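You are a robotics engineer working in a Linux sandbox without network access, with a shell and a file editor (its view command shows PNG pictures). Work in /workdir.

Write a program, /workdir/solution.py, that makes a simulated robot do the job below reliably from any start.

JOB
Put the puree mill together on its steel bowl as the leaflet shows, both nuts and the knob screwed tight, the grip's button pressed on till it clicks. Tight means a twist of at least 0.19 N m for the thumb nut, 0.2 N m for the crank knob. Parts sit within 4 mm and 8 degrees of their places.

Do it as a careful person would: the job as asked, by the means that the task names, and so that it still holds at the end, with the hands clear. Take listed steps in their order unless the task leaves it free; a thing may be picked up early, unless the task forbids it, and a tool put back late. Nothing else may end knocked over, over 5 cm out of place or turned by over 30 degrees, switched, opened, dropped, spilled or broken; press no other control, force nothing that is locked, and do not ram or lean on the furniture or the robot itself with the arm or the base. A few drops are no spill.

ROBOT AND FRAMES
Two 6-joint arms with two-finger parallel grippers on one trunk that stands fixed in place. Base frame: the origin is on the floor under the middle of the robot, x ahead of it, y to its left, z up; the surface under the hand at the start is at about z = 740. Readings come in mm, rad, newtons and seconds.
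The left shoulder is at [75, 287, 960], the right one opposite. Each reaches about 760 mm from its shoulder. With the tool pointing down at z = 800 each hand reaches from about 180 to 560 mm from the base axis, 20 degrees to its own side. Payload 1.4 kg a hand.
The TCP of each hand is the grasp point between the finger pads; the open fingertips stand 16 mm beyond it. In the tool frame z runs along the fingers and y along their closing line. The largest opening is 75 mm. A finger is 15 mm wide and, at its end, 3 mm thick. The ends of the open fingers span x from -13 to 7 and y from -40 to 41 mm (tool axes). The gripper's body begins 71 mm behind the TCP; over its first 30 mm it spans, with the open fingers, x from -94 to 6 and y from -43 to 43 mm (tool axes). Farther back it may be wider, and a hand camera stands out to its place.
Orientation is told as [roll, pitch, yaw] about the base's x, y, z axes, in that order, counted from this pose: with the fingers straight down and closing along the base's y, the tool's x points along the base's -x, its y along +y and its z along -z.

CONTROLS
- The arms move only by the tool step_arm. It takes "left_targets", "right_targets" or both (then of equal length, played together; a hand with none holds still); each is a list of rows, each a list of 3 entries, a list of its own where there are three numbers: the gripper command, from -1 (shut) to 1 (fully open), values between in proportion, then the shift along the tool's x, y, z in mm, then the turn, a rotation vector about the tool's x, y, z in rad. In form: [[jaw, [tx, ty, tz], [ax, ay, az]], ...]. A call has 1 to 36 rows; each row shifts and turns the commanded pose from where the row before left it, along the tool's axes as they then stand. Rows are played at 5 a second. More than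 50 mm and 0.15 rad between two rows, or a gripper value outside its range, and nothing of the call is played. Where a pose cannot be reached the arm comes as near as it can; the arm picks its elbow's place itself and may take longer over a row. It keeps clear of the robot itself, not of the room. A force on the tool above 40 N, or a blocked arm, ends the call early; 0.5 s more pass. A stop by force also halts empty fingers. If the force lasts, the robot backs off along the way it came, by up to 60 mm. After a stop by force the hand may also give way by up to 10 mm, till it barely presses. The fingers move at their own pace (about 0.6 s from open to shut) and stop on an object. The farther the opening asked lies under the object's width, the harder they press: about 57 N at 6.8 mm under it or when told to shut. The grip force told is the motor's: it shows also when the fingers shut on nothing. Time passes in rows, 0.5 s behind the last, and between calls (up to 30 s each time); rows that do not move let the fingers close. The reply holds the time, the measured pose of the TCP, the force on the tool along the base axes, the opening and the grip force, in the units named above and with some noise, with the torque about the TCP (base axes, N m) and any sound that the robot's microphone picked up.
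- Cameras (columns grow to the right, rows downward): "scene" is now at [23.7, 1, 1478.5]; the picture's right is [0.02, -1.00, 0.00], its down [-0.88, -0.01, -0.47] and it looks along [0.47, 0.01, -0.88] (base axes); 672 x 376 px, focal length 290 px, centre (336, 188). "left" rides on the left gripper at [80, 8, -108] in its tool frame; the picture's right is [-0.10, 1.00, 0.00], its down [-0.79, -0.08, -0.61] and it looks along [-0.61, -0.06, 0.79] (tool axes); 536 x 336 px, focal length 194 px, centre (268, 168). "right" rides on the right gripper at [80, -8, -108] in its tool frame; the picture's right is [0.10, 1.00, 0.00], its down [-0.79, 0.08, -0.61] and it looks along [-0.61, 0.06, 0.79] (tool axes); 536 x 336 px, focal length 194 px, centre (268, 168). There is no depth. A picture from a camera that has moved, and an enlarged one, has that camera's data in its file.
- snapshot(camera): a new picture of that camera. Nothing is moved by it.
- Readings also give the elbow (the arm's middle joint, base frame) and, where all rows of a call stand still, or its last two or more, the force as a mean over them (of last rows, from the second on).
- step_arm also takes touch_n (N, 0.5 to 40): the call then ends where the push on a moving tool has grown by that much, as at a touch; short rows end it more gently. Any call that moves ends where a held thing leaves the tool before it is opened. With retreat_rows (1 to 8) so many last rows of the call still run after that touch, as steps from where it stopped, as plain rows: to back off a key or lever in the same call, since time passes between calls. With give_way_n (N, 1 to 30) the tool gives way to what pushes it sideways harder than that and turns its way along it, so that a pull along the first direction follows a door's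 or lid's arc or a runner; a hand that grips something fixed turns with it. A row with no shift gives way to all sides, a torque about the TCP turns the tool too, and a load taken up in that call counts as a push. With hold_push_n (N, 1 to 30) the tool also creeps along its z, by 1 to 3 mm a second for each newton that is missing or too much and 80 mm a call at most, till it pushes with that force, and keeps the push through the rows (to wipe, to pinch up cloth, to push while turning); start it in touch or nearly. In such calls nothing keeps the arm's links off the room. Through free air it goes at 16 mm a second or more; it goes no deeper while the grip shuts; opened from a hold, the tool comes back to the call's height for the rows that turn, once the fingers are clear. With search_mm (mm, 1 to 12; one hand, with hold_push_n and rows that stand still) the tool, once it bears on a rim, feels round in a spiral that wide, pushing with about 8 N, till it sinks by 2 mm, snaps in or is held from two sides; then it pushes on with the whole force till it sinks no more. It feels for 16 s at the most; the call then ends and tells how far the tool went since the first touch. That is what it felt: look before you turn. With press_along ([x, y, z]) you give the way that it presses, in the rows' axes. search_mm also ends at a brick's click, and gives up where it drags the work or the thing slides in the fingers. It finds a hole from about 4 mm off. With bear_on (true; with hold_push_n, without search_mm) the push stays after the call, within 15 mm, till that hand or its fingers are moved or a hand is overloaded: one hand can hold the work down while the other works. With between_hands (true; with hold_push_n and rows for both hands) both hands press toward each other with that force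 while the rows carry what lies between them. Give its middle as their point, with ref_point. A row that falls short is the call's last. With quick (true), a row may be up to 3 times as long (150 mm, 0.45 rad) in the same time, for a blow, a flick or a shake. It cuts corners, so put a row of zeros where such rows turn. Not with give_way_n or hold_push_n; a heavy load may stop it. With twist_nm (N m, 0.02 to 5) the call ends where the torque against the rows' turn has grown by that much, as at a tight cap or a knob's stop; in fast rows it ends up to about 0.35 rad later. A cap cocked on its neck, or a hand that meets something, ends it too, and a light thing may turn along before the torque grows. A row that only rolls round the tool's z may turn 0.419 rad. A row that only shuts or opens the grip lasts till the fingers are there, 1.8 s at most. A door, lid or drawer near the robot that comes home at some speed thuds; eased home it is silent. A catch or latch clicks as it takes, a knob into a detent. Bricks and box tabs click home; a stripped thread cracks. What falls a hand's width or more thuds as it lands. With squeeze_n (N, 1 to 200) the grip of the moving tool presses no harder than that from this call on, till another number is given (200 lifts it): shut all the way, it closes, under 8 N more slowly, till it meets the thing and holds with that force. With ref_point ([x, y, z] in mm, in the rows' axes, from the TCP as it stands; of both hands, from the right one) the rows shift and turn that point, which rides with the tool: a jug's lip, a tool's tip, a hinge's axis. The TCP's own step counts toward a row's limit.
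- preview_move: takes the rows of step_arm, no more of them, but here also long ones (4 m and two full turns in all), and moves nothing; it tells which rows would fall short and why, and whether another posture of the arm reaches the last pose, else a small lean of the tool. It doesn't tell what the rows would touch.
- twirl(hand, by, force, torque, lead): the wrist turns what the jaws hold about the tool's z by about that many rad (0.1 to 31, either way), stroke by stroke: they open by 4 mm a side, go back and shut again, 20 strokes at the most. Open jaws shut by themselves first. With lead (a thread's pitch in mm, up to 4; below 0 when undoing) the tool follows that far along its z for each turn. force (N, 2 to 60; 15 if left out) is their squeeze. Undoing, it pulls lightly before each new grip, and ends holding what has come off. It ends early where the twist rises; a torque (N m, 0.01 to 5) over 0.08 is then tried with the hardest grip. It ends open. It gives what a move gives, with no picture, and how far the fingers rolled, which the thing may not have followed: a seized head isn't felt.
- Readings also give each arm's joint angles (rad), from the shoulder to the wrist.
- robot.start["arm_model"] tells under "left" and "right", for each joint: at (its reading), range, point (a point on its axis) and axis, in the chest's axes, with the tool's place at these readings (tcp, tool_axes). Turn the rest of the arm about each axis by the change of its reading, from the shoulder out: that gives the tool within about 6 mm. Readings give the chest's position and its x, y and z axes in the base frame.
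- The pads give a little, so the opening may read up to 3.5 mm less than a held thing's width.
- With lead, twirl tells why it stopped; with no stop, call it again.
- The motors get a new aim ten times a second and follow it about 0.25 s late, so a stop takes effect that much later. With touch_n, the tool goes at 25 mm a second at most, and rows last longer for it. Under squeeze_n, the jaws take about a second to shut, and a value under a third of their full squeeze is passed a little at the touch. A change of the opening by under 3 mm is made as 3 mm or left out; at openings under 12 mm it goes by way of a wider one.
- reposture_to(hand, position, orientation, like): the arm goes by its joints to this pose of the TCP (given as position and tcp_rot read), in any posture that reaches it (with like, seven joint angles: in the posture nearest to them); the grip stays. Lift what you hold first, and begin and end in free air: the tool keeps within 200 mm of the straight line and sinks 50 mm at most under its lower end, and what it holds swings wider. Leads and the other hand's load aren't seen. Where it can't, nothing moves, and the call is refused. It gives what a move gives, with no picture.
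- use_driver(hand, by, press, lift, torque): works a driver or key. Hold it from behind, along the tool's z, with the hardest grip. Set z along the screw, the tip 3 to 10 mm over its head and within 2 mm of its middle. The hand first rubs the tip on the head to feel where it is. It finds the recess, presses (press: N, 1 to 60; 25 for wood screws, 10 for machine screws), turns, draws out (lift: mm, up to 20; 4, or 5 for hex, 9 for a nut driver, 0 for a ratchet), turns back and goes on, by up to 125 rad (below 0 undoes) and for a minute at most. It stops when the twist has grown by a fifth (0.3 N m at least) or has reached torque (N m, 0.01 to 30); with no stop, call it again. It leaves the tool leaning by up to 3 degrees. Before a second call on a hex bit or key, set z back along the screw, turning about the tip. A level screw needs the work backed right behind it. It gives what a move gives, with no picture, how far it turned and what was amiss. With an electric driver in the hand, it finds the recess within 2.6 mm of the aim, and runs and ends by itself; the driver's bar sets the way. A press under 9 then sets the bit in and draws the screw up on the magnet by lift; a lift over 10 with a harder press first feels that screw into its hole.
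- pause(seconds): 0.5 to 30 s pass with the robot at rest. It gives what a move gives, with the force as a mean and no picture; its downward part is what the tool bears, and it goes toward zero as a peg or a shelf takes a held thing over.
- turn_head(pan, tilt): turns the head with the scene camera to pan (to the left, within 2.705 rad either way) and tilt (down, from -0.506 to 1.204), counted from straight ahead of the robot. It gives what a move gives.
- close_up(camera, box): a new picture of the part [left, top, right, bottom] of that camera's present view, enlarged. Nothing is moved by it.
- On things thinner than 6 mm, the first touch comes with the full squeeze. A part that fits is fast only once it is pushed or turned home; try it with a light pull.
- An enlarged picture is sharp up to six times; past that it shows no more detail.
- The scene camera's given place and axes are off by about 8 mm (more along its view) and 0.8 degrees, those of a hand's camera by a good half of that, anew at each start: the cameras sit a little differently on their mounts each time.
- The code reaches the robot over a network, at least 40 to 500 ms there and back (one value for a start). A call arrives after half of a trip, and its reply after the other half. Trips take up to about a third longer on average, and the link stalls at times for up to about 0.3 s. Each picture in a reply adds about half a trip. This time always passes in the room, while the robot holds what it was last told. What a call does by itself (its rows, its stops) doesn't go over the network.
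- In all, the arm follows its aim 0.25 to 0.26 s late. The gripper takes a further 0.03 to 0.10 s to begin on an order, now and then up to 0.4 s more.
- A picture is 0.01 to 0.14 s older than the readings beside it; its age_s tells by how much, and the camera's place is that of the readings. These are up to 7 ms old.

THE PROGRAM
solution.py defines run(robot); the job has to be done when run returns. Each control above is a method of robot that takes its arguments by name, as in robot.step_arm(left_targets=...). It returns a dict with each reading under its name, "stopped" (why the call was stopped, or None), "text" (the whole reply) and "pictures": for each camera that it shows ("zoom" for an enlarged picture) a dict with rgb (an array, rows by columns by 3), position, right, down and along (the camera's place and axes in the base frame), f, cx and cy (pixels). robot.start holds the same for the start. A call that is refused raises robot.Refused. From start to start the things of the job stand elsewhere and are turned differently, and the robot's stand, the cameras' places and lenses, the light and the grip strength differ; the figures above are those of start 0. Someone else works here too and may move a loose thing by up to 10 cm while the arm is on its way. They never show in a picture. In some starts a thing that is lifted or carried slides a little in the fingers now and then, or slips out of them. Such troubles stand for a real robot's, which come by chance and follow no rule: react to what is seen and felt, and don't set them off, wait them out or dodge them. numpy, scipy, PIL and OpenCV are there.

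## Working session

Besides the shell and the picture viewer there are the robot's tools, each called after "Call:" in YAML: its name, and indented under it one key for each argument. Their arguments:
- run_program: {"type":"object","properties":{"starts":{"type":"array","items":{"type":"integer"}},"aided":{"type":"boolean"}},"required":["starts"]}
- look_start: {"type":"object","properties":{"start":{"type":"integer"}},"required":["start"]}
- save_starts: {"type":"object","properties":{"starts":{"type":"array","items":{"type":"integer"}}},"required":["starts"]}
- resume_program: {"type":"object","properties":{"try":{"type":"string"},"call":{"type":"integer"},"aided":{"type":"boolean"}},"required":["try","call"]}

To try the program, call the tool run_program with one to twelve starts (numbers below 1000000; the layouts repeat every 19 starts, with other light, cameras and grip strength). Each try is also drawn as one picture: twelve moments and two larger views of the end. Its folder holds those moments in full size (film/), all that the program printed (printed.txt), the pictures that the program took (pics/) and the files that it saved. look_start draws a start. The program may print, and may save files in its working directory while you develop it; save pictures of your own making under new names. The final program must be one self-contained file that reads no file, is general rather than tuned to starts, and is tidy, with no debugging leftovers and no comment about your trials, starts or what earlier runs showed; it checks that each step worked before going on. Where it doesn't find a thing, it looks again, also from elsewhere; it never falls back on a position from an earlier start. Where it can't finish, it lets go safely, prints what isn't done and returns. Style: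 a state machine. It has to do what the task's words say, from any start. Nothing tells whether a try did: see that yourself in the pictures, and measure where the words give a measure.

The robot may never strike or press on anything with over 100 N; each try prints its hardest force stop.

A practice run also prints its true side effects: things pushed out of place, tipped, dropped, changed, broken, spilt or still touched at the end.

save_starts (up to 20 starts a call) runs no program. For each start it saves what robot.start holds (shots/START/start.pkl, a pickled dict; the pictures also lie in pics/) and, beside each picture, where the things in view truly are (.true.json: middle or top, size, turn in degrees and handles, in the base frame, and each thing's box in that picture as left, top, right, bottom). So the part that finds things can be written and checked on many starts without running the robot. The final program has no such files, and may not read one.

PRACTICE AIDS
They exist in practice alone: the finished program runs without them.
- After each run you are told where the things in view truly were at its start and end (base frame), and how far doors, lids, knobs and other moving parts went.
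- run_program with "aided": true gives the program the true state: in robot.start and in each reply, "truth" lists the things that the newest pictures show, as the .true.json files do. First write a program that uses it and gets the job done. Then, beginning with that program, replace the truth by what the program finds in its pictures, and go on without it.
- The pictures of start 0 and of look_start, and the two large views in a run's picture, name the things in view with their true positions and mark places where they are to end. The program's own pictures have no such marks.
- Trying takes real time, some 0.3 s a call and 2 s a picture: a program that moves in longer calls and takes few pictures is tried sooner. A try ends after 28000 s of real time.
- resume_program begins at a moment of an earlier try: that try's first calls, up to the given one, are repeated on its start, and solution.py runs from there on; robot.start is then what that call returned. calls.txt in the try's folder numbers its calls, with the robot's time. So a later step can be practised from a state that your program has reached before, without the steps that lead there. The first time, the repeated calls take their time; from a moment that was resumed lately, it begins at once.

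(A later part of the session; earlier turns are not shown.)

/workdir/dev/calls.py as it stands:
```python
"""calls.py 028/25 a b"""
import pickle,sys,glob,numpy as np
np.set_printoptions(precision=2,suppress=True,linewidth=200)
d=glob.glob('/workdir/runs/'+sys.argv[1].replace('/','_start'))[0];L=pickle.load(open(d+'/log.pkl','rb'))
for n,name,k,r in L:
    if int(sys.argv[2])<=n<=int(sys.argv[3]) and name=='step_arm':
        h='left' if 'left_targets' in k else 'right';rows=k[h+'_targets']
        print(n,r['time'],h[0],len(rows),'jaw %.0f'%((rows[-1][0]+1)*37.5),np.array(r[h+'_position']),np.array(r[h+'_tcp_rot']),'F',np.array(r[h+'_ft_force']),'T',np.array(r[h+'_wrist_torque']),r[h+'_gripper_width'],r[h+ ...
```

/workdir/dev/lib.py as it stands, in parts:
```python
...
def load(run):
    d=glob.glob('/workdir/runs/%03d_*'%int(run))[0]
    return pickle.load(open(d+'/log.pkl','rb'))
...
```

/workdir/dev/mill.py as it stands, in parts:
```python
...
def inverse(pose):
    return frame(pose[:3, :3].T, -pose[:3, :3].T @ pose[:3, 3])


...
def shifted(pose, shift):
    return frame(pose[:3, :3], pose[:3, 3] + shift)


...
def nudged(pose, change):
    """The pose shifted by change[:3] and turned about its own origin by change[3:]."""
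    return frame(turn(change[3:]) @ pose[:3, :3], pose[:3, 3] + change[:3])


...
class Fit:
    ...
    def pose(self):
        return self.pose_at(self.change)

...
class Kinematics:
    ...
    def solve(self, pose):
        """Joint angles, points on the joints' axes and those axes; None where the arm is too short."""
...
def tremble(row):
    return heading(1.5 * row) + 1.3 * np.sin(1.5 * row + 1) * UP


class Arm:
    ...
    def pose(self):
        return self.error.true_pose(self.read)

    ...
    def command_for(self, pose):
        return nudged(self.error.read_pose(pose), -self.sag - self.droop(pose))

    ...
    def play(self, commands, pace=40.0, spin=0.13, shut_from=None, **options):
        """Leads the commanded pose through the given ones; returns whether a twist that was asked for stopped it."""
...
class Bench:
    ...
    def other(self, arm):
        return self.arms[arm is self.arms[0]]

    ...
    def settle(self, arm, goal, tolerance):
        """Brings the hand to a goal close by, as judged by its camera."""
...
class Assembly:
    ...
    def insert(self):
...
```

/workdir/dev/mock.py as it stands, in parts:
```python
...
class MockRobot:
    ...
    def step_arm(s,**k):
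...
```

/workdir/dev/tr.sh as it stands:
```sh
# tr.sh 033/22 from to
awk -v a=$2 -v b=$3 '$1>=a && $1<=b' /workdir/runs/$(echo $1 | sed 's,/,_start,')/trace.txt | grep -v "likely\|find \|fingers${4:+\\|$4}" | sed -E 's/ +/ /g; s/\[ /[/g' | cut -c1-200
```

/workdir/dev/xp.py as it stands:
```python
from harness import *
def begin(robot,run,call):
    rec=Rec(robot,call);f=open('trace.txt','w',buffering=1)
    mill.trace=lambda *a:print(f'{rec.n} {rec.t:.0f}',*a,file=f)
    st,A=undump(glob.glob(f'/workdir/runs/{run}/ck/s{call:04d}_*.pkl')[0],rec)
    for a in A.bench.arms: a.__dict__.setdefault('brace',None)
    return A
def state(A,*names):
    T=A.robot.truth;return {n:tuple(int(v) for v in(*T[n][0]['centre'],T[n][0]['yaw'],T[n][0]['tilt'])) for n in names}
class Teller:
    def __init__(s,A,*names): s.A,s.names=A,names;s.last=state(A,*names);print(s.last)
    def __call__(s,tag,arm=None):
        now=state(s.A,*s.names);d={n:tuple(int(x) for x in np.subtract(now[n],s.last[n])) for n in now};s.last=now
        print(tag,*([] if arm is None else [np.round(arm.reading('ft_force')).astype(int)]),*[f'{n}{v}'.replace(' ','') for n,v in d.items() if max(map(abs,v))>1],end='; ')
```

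```bash
cd /workdir/dev; python3 calls.py 042/25 665 835 | awk '$6!=0' | cut -c1-130 | awk 'NR<14 || (NR%8==1)'; sh tr.sh 042/25 665 835 "look\|measure" | awk 'NR<30 || NR>60'
```

```text
670 1204.2 r 1 jaw 25 [330.4 -17.  919.6] [0.04 0.01 0.41] F [0.2 0.4 0.4] T [-0.05  0.08  0.02] 28.6 32.3  
671 1206.2 r 5 jaw 25 [327.8 -15.9 919.3] [-0.02  0.04 -0.99] F [5.4 3.9 2.6] T [-0.01  0.07  0.1 ] 28.6 32.3  
672 1207.6 r 1 jaw 45 [327.9 -16.7 918.9] [-0.02  0.04 -0.99] F [-0.3  0.2  1.4] T [ 0.01  0.01 -0.01] 44.5 0.1  
674 1209.3 r 4 jaw 45 [329.1 -17.7 920.6] [0.04 0.01 0.4 ] F [ 2.9  2.1 -0.2] T [ 0.    0.03 -0.04] 44.5 0.0  
677 1211.3 r 1 jaw 25 [329.2 -17.7 920.4] [0.04 0.01 0.4 ] F [-1.4 -1.8  0.2] T [-0.02 -0.05 -0.03] 29.1 43.1  
678 1213.3 r 5 jaw 25 [328.1 -16.5 920.5] [-0.02  0.05 -0.99] F [5.6 3.2 3.3] T [-0.08  0.17  0.1 ] 29.1 42.9  
679 1214.7 r 1 jaw 45 [327.4 -16.3 920. ] [-0.02  0.04 -0.99] F [ 0.  -0.5 -0.9] T [ 0.01 -0.01  0.02] 45.1 0.0  
680 1216.1 r 4 jaw 45 [329.1 -17.6 919.8] [0.05 0.01 0.41] F [-5.8 -6.1 -2.6] T [ 0.01  0.   -0.09] 45.1 0.1  
681 1217.8 r 1 jaw 25 [329.4 -16.8 920.1] [0.05 0.01 0.4 ] F [1.6 1.2 1.3] T [-0.01 -0.01 -0.01] 28.4 32.5  
682 1219.8 r 5 jaw 25 [328.  -16.3 919.5] [-0.02  0.05 -0.99] F [-2.6 -1.7  0.7] T [-0.09 -0.07  0.09] 28.4 31.8  
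683 1220.8 r 1 jaw 45 [327.6 -16.  919. ] [-0.02  0.05 -0.99] F [1.3 1.1 1.5] T [ 0.01 -0.01  0.01] 45.4 0.0  
684 1222.4 r 4 jaw 45 [330.8 -17.6 919.8] [0.05 0.02 0.4 ] F [-6.9 -6.1 -2.3] T [ 0.   -0.05 -0.07] 45.4 0.1  
685 1223.6 r 1 jaw 25 [330.  -16.4 920. ] [0.06 0.01 0.4 ] F [1.  0.5 1.5] T [-0.01 -0.03 -0.02] 28.7 41.5  
691 1233.0 r 18 jaw 45 [327.6 -17.4 916.1] [0.05 0.02 0.41] F [-0.3 -0.1 -0.7] T [ 0.   -0.02  0.01] 44.7 0.0  
699 1244.9 r 4 jaw 45 [328.5 -17.7 918.5] [0.06 0.02 0.4 ] F [-5.8 -6.1 -2.3] T [ 0.06 -0.05 -0.08] 45.4 0.0  
709 1257.7 r 4 jaw 45 [329.7 -17.1 918.9] [0.05 0.01 0.4 ] F [-6.6 -6.1 -2. ] T [ 0.02 -0.02 -0.08] 44.8 0.0  
717 1269.1 r 4 jaw 45 [329.5 -17.3 918.2] [0.05 0.01 0.4 ] F [-6.4 -7.2 -1.5] T [ 0.01 -0.06 -0.1 ] 44.9 0.0  
727 1283.0 r 4 jaw 45 [329.3 -17.  917.1] [0.06 0.02 0.41] F [-6.6 -6.1 -2.1] T [ 0.08 -0.04 -0.08] 44.7 0.0  
737 1295.4 r 4 jaw 45 [330.2 -17.  918. ] [0.05 0.01 0.4 ] F [ 2.1  1.4 -0.1] T [ 0.03  0.06 -0.07] 45.4 0.0  
745 1307.1 r 4 jaw 45 [331.1 -17.7 917.2] [0.05 0.01 0.4 ] F [-4.2 -4.8 -1.4] T [ 0.02 -0.03 -0.08] 44.9 0.0  
755 1322.3 r 1 jaw 45 [327.8 -16.5 915.6] [-0.02  0.04 -0.99] F [3.9 3.1 0.2] T [-0.04  0.02 -0.08] 44.9 0.1  
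765 1335.6 r 1 jaw 45 [327.2 -15.7 913.3] [-0.01  0.04 -0.99] F [ 0.6  0.7 -0.1] T [-0.01 -0.02  0.01] 45.4 0.2  
773 1347.0 r 1 jaw 45 [326.6 -15.2 914.1] [-0.01  0.04 -0.98] F [-0.4  0.  -0.3] T [-0.02 -0.02 -0.04] 44.7 0.0  
783 1359.5 r 1 jaw 45 [325.5 -16.3 914.1] [-0.02  0.04 -0.99] F [-2.7  0.1 -0.6] T [0.01 0.   0.  ] 44.9 0.1  
793 1375.8 r 5 jaw 25 [327.6 -15.9 912.8] [-0.01  0.04 -0.99] F [5.1 4.3 2.6] T [-0.06  0.01  0.11] 28.8 42.3  
801 1387.2 r 5 jaw 25 [328.6 -17.8 913.1] [ 0.02  0.03 -0.12] F [-1.6 -0.6 -1.3] T [-0.06  0.01  0.01] 28.3 36.6  stopped in row 3
831 1418.3 r 1 jaw 45 [326.8 -14.8 910.9] [ 0.01  0.03 -0.52] F [-2.8 -1.3 -0.5] T [-0.02  0.07  0.04] 44.9 0.0  
665 1191 raised 4.4 1.6
665 1191 == INSERT right knob
667 1196 settle [0.44 -0.11 0.81 -0. -0.01 -0. ]
668 1200 down 5.7 6.4
669 1203 down 3.0 6.1
669 1203 grips right True 30 28.6 54.1
669 1203 == SCREW right knob
671 1206 stroke 0 False -1.84 0.1 28.6 32.3 None
676 1209 raised 5.3 2.1
676 1209 nut [-0.49 1.26 4.82] [-0.38 -1.05 1.74]
678 1213 stroke 1 False -1.85 0.1 29.1 42.9 None
682 1220 stroke 2 False -1.84 0.09 28.4 31.8 None
686 1226 stroke 3 False -1.84 0.09 28.7 41.7 None
690 1228 raised 5.3 2.3
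690 1228 nut [-0.7 1.88 3.93] [1.22 -1.29 2.2 ]
693 1236 stroke 4 False -1.84 0.1 29.0 42.3 None
697 1242 stroke 5 False -1.83 0.07 28.3 36.8 None
701 1248 stroke 6 False -1.84 0.12 28.8 42.5 None
705 1251 raised 4.6 2.1
705 1251 nut [-0.46 1.93 3.22] [-0.39 -0.39 1.45]
707 1255 stroke 7 False -1.84 0.02 28.8 41.1 None
711 1261 stroke 8 False -1.84 0.12 28.3 32.3 None
715 1267 stroke 9 False -1.84 0.07 29.0 42.9 None
719 1269 raised 5.0 2.1
719 1269 nut [-0.4 2.03 2.49] [0.84 -1.08 1.74]
721 1274 stroke 10 False -1.84 0.09 28.7 32.3 None
725 1281 stroke 11 False -1.84 0.13 28.7 32.4 None
729 1286 stroke 12 False -1.84 0.1 29.0 42.9 None
733 1288 raised 4.8 2.1
814 1401 tighten -1.76 0.21 0.1 [-0.51 -0.68 -0.27 -0. -0. 0.02]
815 1401 tighten -1.86 0.24 0.1 [-0.67 -0.6 -0.31 -0. -0. 0.03]
815 1401 stroke 28 True -1.82 0.24 28.1 54.7 None
819 1404 raised 2.9 1.2
819 1404 nut [-0.48 2.01 -1.34] [2.16 0.09 2.08]
822 1411 tighten -0.7 0.32 0.1 [1.06 -0.8 0.69 -0. -0.01 0.03]
823 1412 tighten -0.8 0.28 0.1 [1.09 -0.59 0.72 -0. -0.01 0.03]
824 1413 tighten -0.9 0.27 0.1 [1.01 -0.68 0.68 0. -0.01 0.03]
825 1413 tighten -1.0 0.26 0.1 [0.73 -0.68 0.84 0. -0.01 0.04]
826 1414 tighten -1.1 0.32 0.1 [0.83 -0.69 0.71 -0. -0.01 0.05]
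827 1415 tighten -1.2 0.42 0.1 [0.34 -0.51 0.59 -0. -0.01 0.05]
828 1416 tighten -1.3 0.44 0.1 [-0.27 -0.95 0.88 0. -0.01 0.05]
829 1416 tighten -1.4 0.51 0.1 [-0.68 -1. 0.86 0. -0.01 0.06]
829 1416 stroke 29 True -1.34 0.51 29.0 54.0 None
830 1418 ## The knob is tightened with 0.41 N m.
835 1423 == CHECK right knob
```

```bash
cd /workdir; cat > solution.py <<'EOF'
import sys; sys.path.insert(0,'/workdir/dev')
from xp import *
def run(robot):
    A=begin(robot,'042_start25',906);b=A.bench;_,arm,part,_,_=A.move;seat=A.seat;h=b.other(arm)
    arm.command=nudged(arm.command,arm.sag);arm.sag=np.zeros(6)
    def off(): return (arm.pose@arm.hold-seat)[:3,3]
    def dq(): return np.round(1000*(arm.kinematics.solve(arm.read)[0]-arm.kinematics.solve(arm.command)[0]))
    b.settle(arm,shifted(seat,12.5*UP)@inverse(arm.hold),1.0);print(off(),dq())
    sway=1.0
    for dy in (3,1.5,0,-1.5,-3):
        for dx in (-3,-1.5,0,1.5,3):
            command=arm.command_for(shifted(seat,(dx,dy,0))@inverse(arm.hold))
            up=shifted(arm.command,14*UP)
            arm.play([up]+[shifted(command,np.interp(row,(0,5,16),(15,12,1))*UP+np.interp(row,(0,6,15,16),(3,sway,sway,0))*tremble(row)) for row in range(17)],pace=8)
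            o=off();print('%s(%4.1f %4.1f %3.1f)'%('IN ' if o[2]<5 else '-- ',*o),end=' ')
        print(dq())
EOF
```

```text
(no output)
```

Call:
resume_program:
  try: "042_start25"
  call: 906
  aided: true

```text
start 25: the program ran to its end; ended at 1663 s after 31 calls; force stops 0; side effects: mill hopper is still touched; mill button is still touched; picture: runs/046_start25/film.png
truly, at the start (base frame, mm): mill bowl middle [546.0, 11.0, 777.0], turned -14.0 degrees; mill hopper middle [568.0, 311.0, 782.0], turned 98.0 degrees; sieve disc middle [576.0, -170.0, 757.0], turned 131.0 degrees; mill paddle middle [582.0, -412.0, 788.0], turned -3.0 degrees; mill spring middle [409.0, 110.0, 747.0], turned -75.0 degrees; thrust collar middle [480.0, -290.0, 743.0], turned 92.0 degrees; cross bar middle [362.0, 207.0, 757.0], turned -91.0 degrees; mill crank middle [341.0, 46.0, 767.0], turned -78.0 degrees; wooden grip middle [369.0, -349.0, 757.0], turned 87.0 degrees; thumb nut middle [387.0, -32.0, 747.0], turned 43.0 degrees; thumb nut middle [454.0, -346.0, 747.0], turned -147.0 degrees; crank knob middle [635.0, -292.0, 747.0], turned 54.0 degrees; grip button middle [456.0, -181.0, 747.0], turned 146.0 degrees; bar rest middle [362.0, 207.0, 747.0], turned -91.0 degrees
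truly, at the end (base frame, mm): mill bowl middle [327.0, -17.0, 777.0], turned -86.0 degrees; mill hopper middle [326.0, -17.0, 844.0], turned 107.0 degrees; sieve disc middle [326.0, -17.0, 822.0], turned -166.0 degrees; mill paddle middle [326.0, -16.0, 856.0], turned 102.0 degrees; mill spring middle [326.0, -16.0, 853.0], turned -152.0 degrees; thrust collar middle [326.0, -15.0, 864.0], turned 176.0 degrees; cross bar middle [326.0, -16.0, 871.0], turned -72.0 degrees; mill crank middle [319.0, 9.0, 906.0], turned 107.0 degrees; wooden grip middle [310.0, 33.0, 907.0], turned 173.0 degrees; thumb nut middle [301.0, 66.0, 878.0], turned 138.0 degrees; thumb nut middle [352.0, -98.0, 884.0], turned -24.0 degrees; crank knob middle [326.0, -15.0, 899.0], turned -59.0 degrees; grip button middle [317.0, 34.0, 940.0], turned 114.0 degrees; bar rest middle [362.0, 207.0, 747.0], turned -91.0 degrees
[-0.37 -0.38 11.27] [-2. 16. -7. -7. -2.  3.]
-- (-3.0  2.8 7.1) -- (-1.6  3.0 7.2) -- ( 0.4  3.2 7.4) -- ( 2.7  2.9 7.2) -- ( 4.2  3.2 7.1) [ -5.   8. -24.   9.  -2.  -2.]
-- (-1.8  2.5 7.1) -- (-0.6  2.0 7.3) -- ( 0.5  2.0 7.3) -- ( 1.9  2.7 7.2) -- ( 3.6  2.8 7.3) [ -6.   6. -22.  12.  -3.  -6.]
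IN (-2.1  0.3 2.3) -- ( 0.0  1.3 7.1) -- ( 1.0  0.7 7.3) -- ( 3.2  1.1 7.3) -- ( 4.3  2.6 7.4) [-10.   3. -18.  11.  -5.  -6.]
IN (-1.8  0.1 2.9) IN (-0.3  0.8 3.1) -- ( 1.3  0.7 7.1) -- ( 2.8  0.9 7.4) -- ( 4.4  1.9 7.1) [-11.   3. -17.  12.  -4.  -9.]
IN (-1.3 -0.3 3.0) -- ( 0.3 -0.7 7.3) -- ( 2.1  0.5 7.4) -- ( 3.5 -0.5 7.3) -- ( 5.4 -0.5 7.4) [-12.   6. -22.  12.  -5. -11.]
```

```bash
cd /workdir; tail -n 3 runs/046_start25/calls.txt | cut -c1-900; ls runs/046_start25
```

```text
935 1654.4 s step_arm
936 1658.8 s step_arm
937 1663.2 s step_arm
calls.txt
film
film.png
pics
printed.txt
solution.py
trace.txt
```

```bash
cd /workdir; cat > solution.py <<'EOF'
import sys; sys.path.insert(0,'/workdir/dev')
from xp import *
def run(robot):
    def go(tag,row,n):
        for i in range(n): r=robot.step_arm(left_targets=[row]*36)
        print(tag,r['left_position'],r['left_tcp_rot'])
    go('0',[1,[0,0,0],[0,0,0]],1)
    go('.04',[1,[0,0.04,0],[0,0,0]],10)
    go('.004',[1,[0,0.004,0],[0,0,0]],60)
    go('r.0004',[1,[0,0,0],[0,0,0.0004]],10)
    go('r.00004',[1,[0,0,0],[0,0,0.00004]],40)
EOF
```

```text
(no output)
```

Call:
run_program:
  starts: [0]
  aided: true

```text
start 0: the program ran to its end; ended at 945 s after 121 calls; force stops 0; side effects: none; picture: runs/047_start0/film.png
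truly, at the start (base frame, mm): mill bowl middle [409.0, 15.0, 777.0], turned -110.0 degrees; mill hopper middle [498.0, 348.0, 782.0], turned -159.0 degrees; sieve disc middle [540.0, -158.0, 757.0], turned 81.0 degrees; mill paddle middle [549.0, -321.0, 788.0], turned -41.0 degrees; mill spring middle [216.0, -21.0, 747.0], turned 135.0 degrees; thrust collar middle [404.0, -171.0, 743.0], turned 120.0 degrees; cross bar middle [261.0, 206.0, 757.0], turned -125.0 degrees; mill crank middle [310.0, -121.0, 767.0], turned -83.0 degrees; wooden grip middle [220.0, -223.0, 757.0], turned -119.0 degrees; thumb nut middle [387.0, 147.0, 747.0], turned -9.0 degrees; thumb nut middle [514.0, 171.0, 747.0], turned -157.0 degrees; crank knob middle [233.0, -377.0, 747.0], turned 168.0 degrees; grip button middle [325.0, -198.0, 747.0], turned -38.0 degrees; bar rest middle [261.0, 206.0, 747.0], turned -125.0 degrees
truly, at the end (base frame, mm): mill bowl middle [409.0, 15.0, 777.0], turned -110.0 degrees; mill hopper middle [498.0, 348.0, 782.0], turned -159.0 degrees; sieve disc middle [540.0, -158.0, 757.0], turned 81.0 degrees; mill paddle middle [549.0, -321.0, 788.0], turned -41.0 degrees; mill spring middle [216.0, -21.0, 747.0], turned 135.0 degrees; thrust collar middle [404.0, -171.0, 743.0], turned 120.0 degrees; cross bar middle [261.0, 206.0, 757.0], turned -125.0 degrees; mill crank middle [310.0, -121.0, 767.0], turned -83.0 degrees; wooden grip middle [220.0, -223.0, 757.0], turned -119.0 degrees; thumb nut middle [387.0, 147.0, 747.0], turned -9.0 degrees; thumb nut middle [514.0, 171.0, 747.0], turned -157.0 degrees; crank knob middle [233.0, -377.0, 747.0], turned 168.0 degrees; grip button middle [325.0, -198.0, 747.0], turned -38.0 degrees; bar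 rest middle [261.0, 206.0, 747.0], turned -125.0 degrees
0 [259.9, 79.3, 1014.6] [-0.011, 0.005, -0.004]
.04 [259.9, 79.3, 1014.6] [-0.011, 0.005, -0.004]
.004 [259.9, 79.3, 1014.6] [-0.011, 0.005, -0.004]
r.0004 [259.5, 79.6, 1014.5] [-0.012, 0.003, -0.126]
r.00004 [259.5, 79.6, 1014.6] [-0.012, 0.003, -0.126]
```

```bash
cd /workdir; grep -h "measure paddle\|measure crank\|measure disc\| hold \|check " runs/042_start25/trace.txt runs/042_start38/trace.txt | sed -E 's/ +/ /g; s/\[ /[/g' | cut -c1-175
```

```text
46 83 measure crank True [(0.68, 400)] [0.03 0.14 0. 0. -0. -0.13] [338.26 69.23 740. ] -78.8 T[341.0, 46.0] z[740.0, 794.0] yaw-78.0 tilt0
109 211 check bowl [2.21 2.54 -0. ] 0.0 -75.0
124 240 hold hopper True [(0.65, 1580)] [-1.34 -0.21 -0.56 -0.04 0.25 0.58] [339.71 -31.03 832.06] 108.4 T[339.0, -30.0] z[830.0, 916.0] yaw109.0 tilt1
135 257 check hopper [0.12 0.14 -0.28] 0.2 -0.4
141 273 measure disc True [(0.6, 380)] [-0.27 0.08 -0. -0. -0. -0. ] [576.27 -172.24 740. ] -0.0 T[576.0, -170.0] z[740.0, 775.0] yaw131.0 tilt0
151 290 hold disc True [(0.57, 598)] [-0.2 -0.19 -1.6 -0.26 0.17 0.08] [345.48 -31.69 886.82] 63.1 T[344.0, -31.0] z[885.0, 923.0] yaw-166.0 tilt1
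169 311 measure disc True [(0.57, 434)] [0.5 0.03 0.49 0.18 0.05 0. ] [342.66 -29.64 803.65] 64.5 T[341.0, -30.0] z[803.0, 838.0] yaw-165.0 tilt0
169 311 check disc [0.5 0.03 0.49] 0.2 -45.0
174 327 measure paddle True [(0.49, 674), (0.49, 673)] [0.09 0.18 0. -0. 0. -0.05] [579.03 -415.27 740. ] -4.2 T[582.0, -412.0] z[740.0, 836.0] yaw-3.0 tilt0
185 350 hold paddle True [(0.54, 1088)] [0.02 0. -0.31 -0.33 -0.13 0.25] [342.78 -33.19 889.58] 109.7 T[341.0, -33.0] z[889.0, 986.0] yaw111.0 tilt0
185 350 measure disc True [(0.65, 187)] [0.39 -0.9 -0.34 -0. 0. 0. ] [343.05 -30.55 802.99] 64.5 T[341.0, -30.0] z[803.0, 838.0] yaw-165.0 tilt0
201 371 measure paddle True [(0.59, 1160)] [-0.27 -1.09 0.66 -0.03 -0.09 0.64] [342.51 -30.7 806.6 ] 110.0 T[341.0, -31.0] z[806.0, 902.0] yaw111.0 tilt0
201 371 check paddle [-0.27 -1.09 0.66] 0.1 -89.4
232 434 hold spring True [(0.46, 433)] [0.24 -2.15 -0.09 -0.32 -0.14 -0.02] [341.06 -32.1 914.64] -55.2 T[340.0, -31.0] z[915.0, 930.0] yaw-143.0 tilt0
232 434 measure paddle True [(0.49, 724), (0.49, 723)] [-0.16 -0.11 0.05 0. -0. 1.86] [342.26 -31.17 806.21] 111.7 T[341.0, -31.0] z[806.0, 902.0] yaw111.0 tilt0
251 462 check spring [-0.47 1.22 1.63] 1.9 -165.0
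268 496 hold collar True [(0.64, 415)] [-0.06 0.53 0.16 0.27 -0.41 -0. ] [340.43 -29.22 917.54] 96.7 T[339.0, -30.0] z[917.0, 923.0] yaw-172.0 tilt0
268 496 measure paddle True [(0.53, 750)] [-0.93 1.42 0.02 0. 0. -1.87] [341.41 -29.52 806.41] 109.9 T[340.0, -30.0] z[806.0, 902.0] yaw111.0 tilt0
286 520 check collar [-1.57 0.88 -0.13] 0.1 -15.0
301 551 hold bar True [(0.77, 780)] [-0.18 0.87 0.33 -0.23 0.66 -0.02] [339.84 -28.6 914.82] 109.2 T[338.0, -29.0] z[914.0, 921.0] yaw-70.0 tilt0
325 592 check bar [-0.61 -0.36 -0.73] 0.2 0.1
338 620 hold left nut True [(0.72, 272)] [-0.36 1.09 -1.72 0.09 0.18 0.01] [314.25 53.69 897.87] -56.4 T[312.0, 53.0] z[898.0, 912.0] yaw22.0 tilt0
427 768 check left nut [-0.34 -0.31 0.31] 0.2 -58.3
446 808 hold right nut True [(0.73, 313)] [0.01 0.11 1.98 -0.05 -0.07 0.01] [369.27 -110.25 898.53] 108.8 T[369.0, -110.0] z[898.0, 913.0] yaw-29.0 tilt1
599 1058 check right nut [-0.46 -0.25 0.09] 0.2 19.0
606 1077 measure crank True [(0.67, 399)] [-0.06 -0. 0. 0. 0. -0.1 ] [394.99 389.4 740. ] -59.6 T[401.0, 369.0] z[740.0, 794.0] yaw-59.0 tilt0
619 1106 hold crank True [(0.6, 633)] [-0.75 -1.21 0.92 -0.47 0.25 -0.34] [347.4 -33.55 903.8 ] 108.0 T[338.0, -11.0] z[903.0, 958.0] yaw109.0 tilt1
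619 1106 measure paddle True [(0.49, 403), (0.49, 404)] [-0.43 1.39 0.04 0. 0. -0.28] [332.03 -18.6 806.31] 108.7 T[330.0, -19.0] z[806.0, 902.0] yaw109.0 tilt0
639 1135 measure crank True [(0.65, 768)] [-0.93 1.69 -0.13 -3.4 -0.81 0.19] [331.47 -18.59 877.75] 108.0 T[322.0, 6.0] z[874.0, 933.0] yaw109.0 tilt3
639 1135 check crank [-0.93 1.69 -0.13] 3.5 0.2
657 1174 hold knob True [(0.72, 341)] [0.32 -0.92 0.36 -0.19 -0.07 -0.01] [327.86 -20.71 912.47] 108.1 T[326.0, -21.0] z[912.0, 926.0] yaw159.0 tilt0
657 1174 measure paddle True [(0.49, 261), (0.48, 262)] [-1.45 2.47 0.78 -0. 0. -0.82] [330.95 -17.8 807.16] 107.3 T[330.0, -18.0] z[806.0, 902.0] yaw109.0 tilt0
665 1191 measure paddle True [(0.57, 239)] [-1.52 2. 0.07 0.01 -0.02 0.85] [328.53 -12.98 809.7 ] 108.4 T[328.0, -14.0] z[806.0, 908.0] yaw109.0 tilt2
845 1427 check knob [-1.33 1.57 -0.96] 0.1 -140.3
862 1458 hold grip True [(0.57, 390)] [0.16 0.28 1.51 0.3 -0.33 -0. ] [314.01 34.86 944.99] 76.9 T[312.0, 35.0] z[945.0, 979.0] yaw166.0 tilt0
862 1458 measure crank True [(0.68, 367)] [-0.25 -0.1 -0.78 -0. -0. -1.74] [327.46 -13.25 877.94] 105.2 T[319.0, 10.0] z[878.0, 932.0] yaw106.0 tilt0
878 1477 check grip [-1.32 -0.91 -0.04] 0.5 -30.0
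897 1517 hold button True [(0.71, 347)] [0.08 1.16 1.05 0.07 0.09 -0. ] [337.97 16.24 915.87] -105.4 T[336.0, 16.0] z[915.0, 929.0] yaw113.0 tilt0
897 1517 measure crank True [(0.48, 310), (0.1, 330)] [-0.16 0.32 0.51 -0. 0. 0.94] [327.52 -12.93 878.71] 105.5 T[319.0, 9.0] z[878.0, 932.0] yaw106.0 tilt0
906 1539 measure crank True [(0.59, 177)] [0.21 0.51 -0.01 0. -0.01 -0.3 ] [328.01 -14.58 880.63] 105.4 T[319.0, 8.0] z[878.0, 934.0] yaw106.0 tilt2
931 1590 hold button True [(0.57, 385)] [0.13 0.41 0.31 0.35 -0.15 -0. ] [314.91 34.16 947.58] -104.9 T[313.0, 33.0] z[946.0, 961.0] yaw113.0 tilt1
931 1590 measure crank False [(0.19, 259), (0.08, 343)] [0. 0. 0. 0. 0. 0.] [328.43 -16.61 878.28] 105.4 T[318.0, 6.0] z[878.0, 932.0] yaw109.0 tilt0
31 61 measure crank True [(0.65, 338)] [0.13 -0.13 -0. 0. 0. -0.02] [308.49 -97.34 740. ] -82.6 T[310.0, -121.0] z[740.0, 794.0] yaw-83.0 tilt0
122 276 check bowl [-6.72 3.05 0. ] 0.0 -15.0
138 314 hold hopper True [(0.6, 2057)] [-1.71 -0.75 -0.28 0.15 0.4 -1.3 ] [318. -15.27 830.4 ] -71.6 T[316.0, -16.0] z[829.0, 916.0] yaw108.0 tilt1
151 340 check hopper [0.17 -1.17 0.03] 0.0 -0.1
158 361 measure disc True [(0.66, 374)] [-0.06 0.1 0. -0. -0. -0. ] [542.12 -157.39 740. ] 9.0 T[540.0, -158.0] z[740.0, 775.0] yaw81.0 tilt0
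170 385 hold disc True [(0.56, 586)] [0.03 -0.54 -0.64 0.13 0.14 0.12] [324.63 -18.79 886.48] 95.0 T[323.0, -18.0] z[885.0, 923.0] yaw167.0 tilt1
186 406 measure disc True [(0.72, 498)] [-0.12 1.01 0.14 -0.03 0.04 -0. ] [323.81 -17. 803.23] 94.9 T[323.0, -17.0] z[803.0, 838.0] yaw167.0 tilt0
186 406 check disc [-0.12 1.01 0.14] 0.0 -15.0
190 422 measure paddle True [(0.55, 731)] [0.12 -0.06 0. -0. -0. 0.04] [551.45 -320.57 740. ] -40.2 T[549.0, -321.0] z[740.0, 836.0] yaw-41.0 tilt0
200 442 hold paddle True [(0.56, 1078)] [0.24 0.57 2.81 0.03 -0.15 -0.53] [323.55 -16.2 891.41] 19.0 T[323.0, -16.0] z[891.0, 988.0] yaw20.0 tilt0
200 442 measure disc True [(0.76, 248)] [-0.08 0.15 0.18 -0. -0. -0. ] [323.73 -16.85 803.31] 94.9 T[323.0, -17.0] z[803.0, 838.0] yaw167.0 tilt0
218 471 measure paddle True [(0.62, 1321)] [-0.23 0.29 -0.11 0.06 -0.05 0.77] [323.64 -16.67 806.07] 20.6 T[322.0, -17.0] z[806.0, 902.0] yaw20.0 tilt0
218 471 check paddle [-0.23 0.29 -0.11] 0.1 -179.2
233 510 hold spring True [(0.42, 376), (0.45, 388)] [-0.16 -0.96 -2.37 -4.47 0.53 -0.01] [324.35 -17.89 915.69] 80.7 T[323.0, -17.0] z[916.0, 931.0] yaw111.0 tilt1
233 510 measure paddle True [(0.5, 701)] [-0.15 0.15 0.32 -0. 0. -0.34] [323.49 -16.53 806.47] 20.2 T[322.0, -17.0] z[806.0, 902.0] yaw20.0 tilt0
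252 542 check spring [-0.04 0.26 0.74] 0.5 60.0
265 575 hold collar True [(0.73, 375)] [-0.08 -0.57 -0.74 -0.34 -0.43 0. ] [323.6 -16.6 916.97] 65.0 T[322.0, -17.0] z[916.0, 923.0] yaw-175.0 tilt1
265 575 measure paddle True [(0.53, 780)] [0.01 0.88 0.26 -0. 0. 0.28] [323.74 -15.83 806.67] 20.4 T[323.0, -16.0] z[806.0, 902.0] yaw20.0 tilt0
283 603 check collar [0.86 1.22 -0.06] 0.3 45.0
300 646 hold bar True [(0.77, 818)] [-0.02 0.21 -0.17 -0.4 0.8 -0.54] [324.55 -18.89 917.46] -70.9 T[323.0, -19.0] z[917.0, 924.0] yaw109.0 tilt0
318 674 check bar [0.58 -0.93 -0.39] 0.2 0.2
332 710 hold left nut True [(0.69, 267)] [-0.12 0.69 -0.97 0.15 -0.31 -0. ] [295.52 65.84 898.12] -85.4 T[294.0, 66.0] z[898.0, 912.0] yaw115.0 tilt0
426 887 check left nut [0.34 0.19 0.04] 0.2 -78.7
444 935 hold right nut True [(0.75, 321)] [-0.12 0.48 0.67 -0.14 -0.32 -0. ] [352.74 -95.31 895.97] 94.6 T[351.0, -95.0] z[896.0, 910.0] yaw88.0 tilt0
541 1113 check right nut [-2.13 -1.23 -0.13] 0.2 -29.2
546 1133 measure crank True [(0.66, 401)] [-0.18 -0.05 -0. -0. -0. -0.14] [396.91 -298.2 740. ] -178.3 T[371.0, -299.0] z[740.0, 794.0] yaw-178.0 tilt0
556 1156 hold crank True [(0.75, 615)] [-0.01 -0.23 2.04 0.2 0.05 0.29] [315.4 -9.41 920.33] 20.6 T[336.0, -1.0] z[920.0, 975.0] yaw21.0 tilt0
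556 1156 measure paddle True [(0.46, 523), (0.48, 522)] [1.15 -1.73 -0.44 0. -0. -2.66] [317.97 -11.36 806.54] 18.4 T[317.0, -11.0] z[806.0, 902.0] yaw10.0 tilt0
580 1203 measure crank True [(0.56, 775)] [0.49 -1.02 0.28 -1.08 3.48 -1.51] [317.18 -10.29 878.32] 19.0 T[340.0, -2.0] z[874.0, 933.0] yaw19.0 tilt4
580 1203 check crank [0.49 -1.02 0.28] 3.6 -1.5
595 1244 hold knob True [(0.68, 274)] [0.12 -1.18 -0.26 -0.46 -0.18 -0.01] [314.36 -8.35 914.51] 153.6 T[312.0, -8.0] z[915.0, 929.0] yaw-39.0 tilt1
595 1244 measure paddle True [(0.42, 253), (0.3, 227)] [1.65 -2.24 -0.33 -0. 0. -0.11] [318.34 -11.51 806.21] 18.4 T[316.0, -11.0] z[806.0, 902.0] yaw19.0 tilt0
634 1339 hold knob True [(0.64, 269)] [0. 0.04 0.32 0.05 0.3 -0. ] [318.72 -31.78 914.96] 23.4 T[317.0, -32.0] z[915.0, 929.0] yaw-110.0 tilt0
634 1339 measure paddle True [(0.42, 204), (0.45, 198)] [0.45 -1.59 0.8 0. 0. 0.88] [322.09 -33.21 806.9 ] 24.3 T[321.0, -34.0] z[806.0, 902.0] yaw25.0 tilt0
```

```bash
cd /workdir; grep -H "Setback\|HEARD" runs/0{28,33,39,42}_*/trace.txt | sed 's,runs/,,; s,/trace.txt,,' | cut -c1-150
```

```text
028_start22:34 53 ## Setback: the right arm stopped: stopped in row 5 (right hand): the held thing left the tool; the commanded pose is now the measur
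028_start25:305 595 ## Setback: the left nut is no longer where it was seen.
028_start32:171 336 ## Setback: the hopper is no longer where it was seen.
028_start38:179 409 ## Setback: the spring cannot be reached.
033_start22:44 74 ## Setback: the grip is no longer where it was seen.
033_start22:60 111 ## Setback: the grip is no longer where it was seen.
033_start22:76 148 ## Setback: the grip is no longer where it was seen.
033_start25:315 569 ## Setback: the right arm stopped: stopped in row 5 (right hand): the force on the tool passed its limit at 41 N (the readings are
033_start25:344 624 ## Setback: the right arm stopped: stopped in row 9 (right hand): the force on the tool passed its limit at 115 N (the readings ar
033_start25:360 659 ## Setback: the left nut is no longer where it was seen.
033_start29:49 102 ## Setback: the left nut is no longer where it was seen.
033_start29:67 161 ## Setback: the left nut is no longer where it was seen.
033_start29:85 220 ## Setback: the left nut is no longer where it was seen.
033_start38:78 172 ## Setback: the right nut is no longer where it was seen.
033_start38:94 219 ## Setback: the right nut is no longer where it was seen.
033_start38:110 266 ## Setback: the right nut is no longer where it was seen.
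039_start25:25 40 ## Setback: the right arm stopped: out of reach.
039_start25:35 59 ## Setback: the right arm stopped: out of reach.
039_start25:44 76 ## Setback: the right arm stopped: out of reach.
039_start38:90 203 ## Setback: the right arm stopped: out of reach.
042_start25:207 385 ## Setback: the spring is not seen where it was.
042_start25:546 976 ## Setback: the right arm stopped: out of reach.
042_start25:931 1590 ## Setback: the crank is not seen where it was.
042_start32:79 149 ## Setback: the right arm stopped: out of reach.
042_start32:142 293 ## Setback: the right arm stopped: stopped in row 8 (right hand): the held thing left the tool; the commanded pose is now the meas
042_start32:657 1198 ## Setback: something blocks the left hand.
042_start34:175 346 ## Setback: the hopper is not seen where it was.
042_start34:191 389 ## Setback: the disc is not seen where it was.
042_start34:204 415 ## Setback: the disc cannot be reached.
042_start38:71 157 ## Setback: the right arm stopped: stopped in row 5 (right hand): the held thing left the tool; the commanded pose is now the measu
042_start38:600 1263 ## Setback: something blocks the left hand.
042_start38:652 1376 ## Setback: the mill does not follow the hand that holds it.
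```

```bash
cd /workdir; sh dev/tr.sh 042/32 132 160 "look"; python3 dev/calls.py 042/32 139 143; sh dev/tr.sh 042/38 62 90 look; python3 dev/calls.py 042/38 68 72; sh dev/tr.sh 028/22 28 50 look | head -12; python3 dev/calls.py 028/22 31 35; python3 - <<'EOF'
import pickle,glob
for d,c in (('042_start32',142),('042_start38',71)):
    L=pickle.load(open('/workdir/runs/'+d+'/log.pkl','rb'))
    for n,name,k,r in L:
        if n==c: print(r['stopped'])
EOF
```

```text
135 277 measure bowl True [(0.65, 599)] [-0.02 0.13 0. 0. 0. 0. ] [583.26 -83.56 740. ] -6.0 T[586.0, -82.0] z[740.0, 814.0] yaw-174.0 tilt0
137 282 settle [2.35 0.92 1.8 -0. -0.01 0. ]
139 287 settle [-1.08 -0.08 -0.07 -0. -0. 0. ]
140 288 grips right True 5.5 4.1 58.6
142 293 ## Setback: the right arm stopped: stopped in row 8 (right hand): the held thing left the tool; the commanded pose is now the measured one.
142 293 == RECOVER
151 305 == SEARCH
151 305 == CHOOSE
151 305 == RELOCATE right collar 6.2 [404.42 0.49 756.73 -0.39 0. -0.8 0. ] [343.41 0.04 756.73 0.22 0. -0.8 0. ]
158 331 measure collar True [(0.59, 224)] [0.85 0.16 0. 0. -0. 0. ] [424.44 -108.3 740. ] -9.0 T[427.0, -108.0] z[740.0, 746.0] yaw-92.0 tilt0
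140 288.3 r 1 jaw 0 [ 592.9 -142.   800.1] [-0.06 -0.43  0.21] F [-3.5 -1.2  0.2] T [-0.24 -0.07 -0.03] 4.1 58.6  
141 290.6 r 8 jaw 0 [ 590.  -144.3  815.5] [-0.07 -0.41  0.21] F [ 3.3  1.4 -5.3] T [-0.25 -0.06 -0.03] 4.1 59.1  
142 293.1 r 27 jaw 0 [ 426.6 -113.8  883.5] [-0.04 -0.47  0.47] F [ 0.   0.1 -0.1] T [ 0.    0.02 -0.03] 0.0 43.4  stopped in row 8 (right hand): the held thing left the tool; the comma
143 297.7 r 19 jaw 0 [ 115.4 -536.   998.9] [-0.05  0.   -1.17] F [ 2.6 -4.6  2.7] T [0.02 0.04 0.06] 0.0 44.3  
67 146 measure right nut True [(0.8, 231)] [-0.01 0.11 -0. 0. -0. 0. ] [387.69 147.18 740. ] -9.0 T[387.0, 147.0] z[740.0, 754.0] yaw-9.0 tilt0
69 152 settle [0.84 -0.6 1.36 -0. -0. -0. ]
70 154 grips right True 26 24.1 57.4
71 157 ## Setback: the right arm stopped: stopped in row 5 (right hand): the held thing left the tool; the commanded pose is now the measured one.
71 157 == RECOVER
81 170 == SEARCH
81 170 == CHOOSE
81 170 == RELOCATE right right nut 4.2 [547.47 0.95 760.47 -0.74 0. -0.63 -0. ] [334.69 -0.18 760.47 -0.09 0. -0.63 0. ]
88 200 measure right nut True [(0.82, 231)] [-0.1 0.05 0. 0. -0. 0. ] [385.62 145.46 740. ] -3.0 T[385.0, 145.0] z[740.0, 754.0] yaw-10.0 tilt0
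90 205 settle [2.59 -1.22 0.54 -0. 0. -0. ]
68 151.7 r 18 jaw 42 [388.9 140.4 761.4] [-0.11 -0.62  0.19] F [-1.6 -1.3  1. ] T [-0.02 -0.01 -0.03] 41.7 0.0  
70 154.1 r 1 jaw 0 [388.8 140.6 761.5] [-0.11 -0.62  0.19] F [-0.7  0.   0.3] T [ 0.01  0.02 -0.01] 24.1 57.4  
71 156.7 r 5 jaw 0 [388.  138.2 778.6] [-0.11 -0.62  0.19] F [1.9 1.9 0.5] T [-0.03  0.01  0.01] 0.0 42.9  stopped in row 5 (right hand): the held thing left the tool; the comma
72 165.0 r 36 jaw 0 [ 142.9 -523.2  998.6] [-0.05  0.04 -1.13] F [ 3.3 -4.6  3.5] T [-0.08 -0.01 -0.1 ] 0.0 43.4  
30 45 measure right nut True [(0.75, 229)] [0.02 -0.1 0. -0. -0. 0. ] [355.47 -45.11 740. ] 3.0 T[356.0, -45.0] z[740.0, 754.0] yaw58.0 tilt0
32 50 settle [0.64 -0.48 0.14 -0.01 -0. 0. ]
33 51 grips right True 26 24.4 60.2
34 53 ## Setback: the right arm stopped: stopped in row 5 (right hand): the held thing left the tool; the commanded pose is now the measured one.
34 53 == FINISH right right nut
31 49.7 r 18 jaw 42 [356.1 -42.7 761.1] [0.   0.   0.84] F [-1.6 -0.7 -0.2] T [ 0.02 -0.01 -0.01] 42.1 0.0  
33 50.9 r 1 jaw 0 [356.4 -42.3 761.2] [0.   0.   0.84] F [0.8 0.5 1.1] T [ 0.04 -0.02 -0.01] 24.4 60.2  
34 52.8 r 5 jaw 0 [355.5 -44.1 780.8] [0.   0.01 0.84] F [ 0.3  0.2 -1. ] T [ 0.02 -0.03  0.  ] 0.0 43.3  stopped in row 5 (right hand): the held thing left the tool; the comma
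stopped in row 8 (right hand): the held thing left the tool; the commanded pose is now the measured one
stopped in row 5 (right hand): the held thing left the tool; the commanded pose is now the measured one
```

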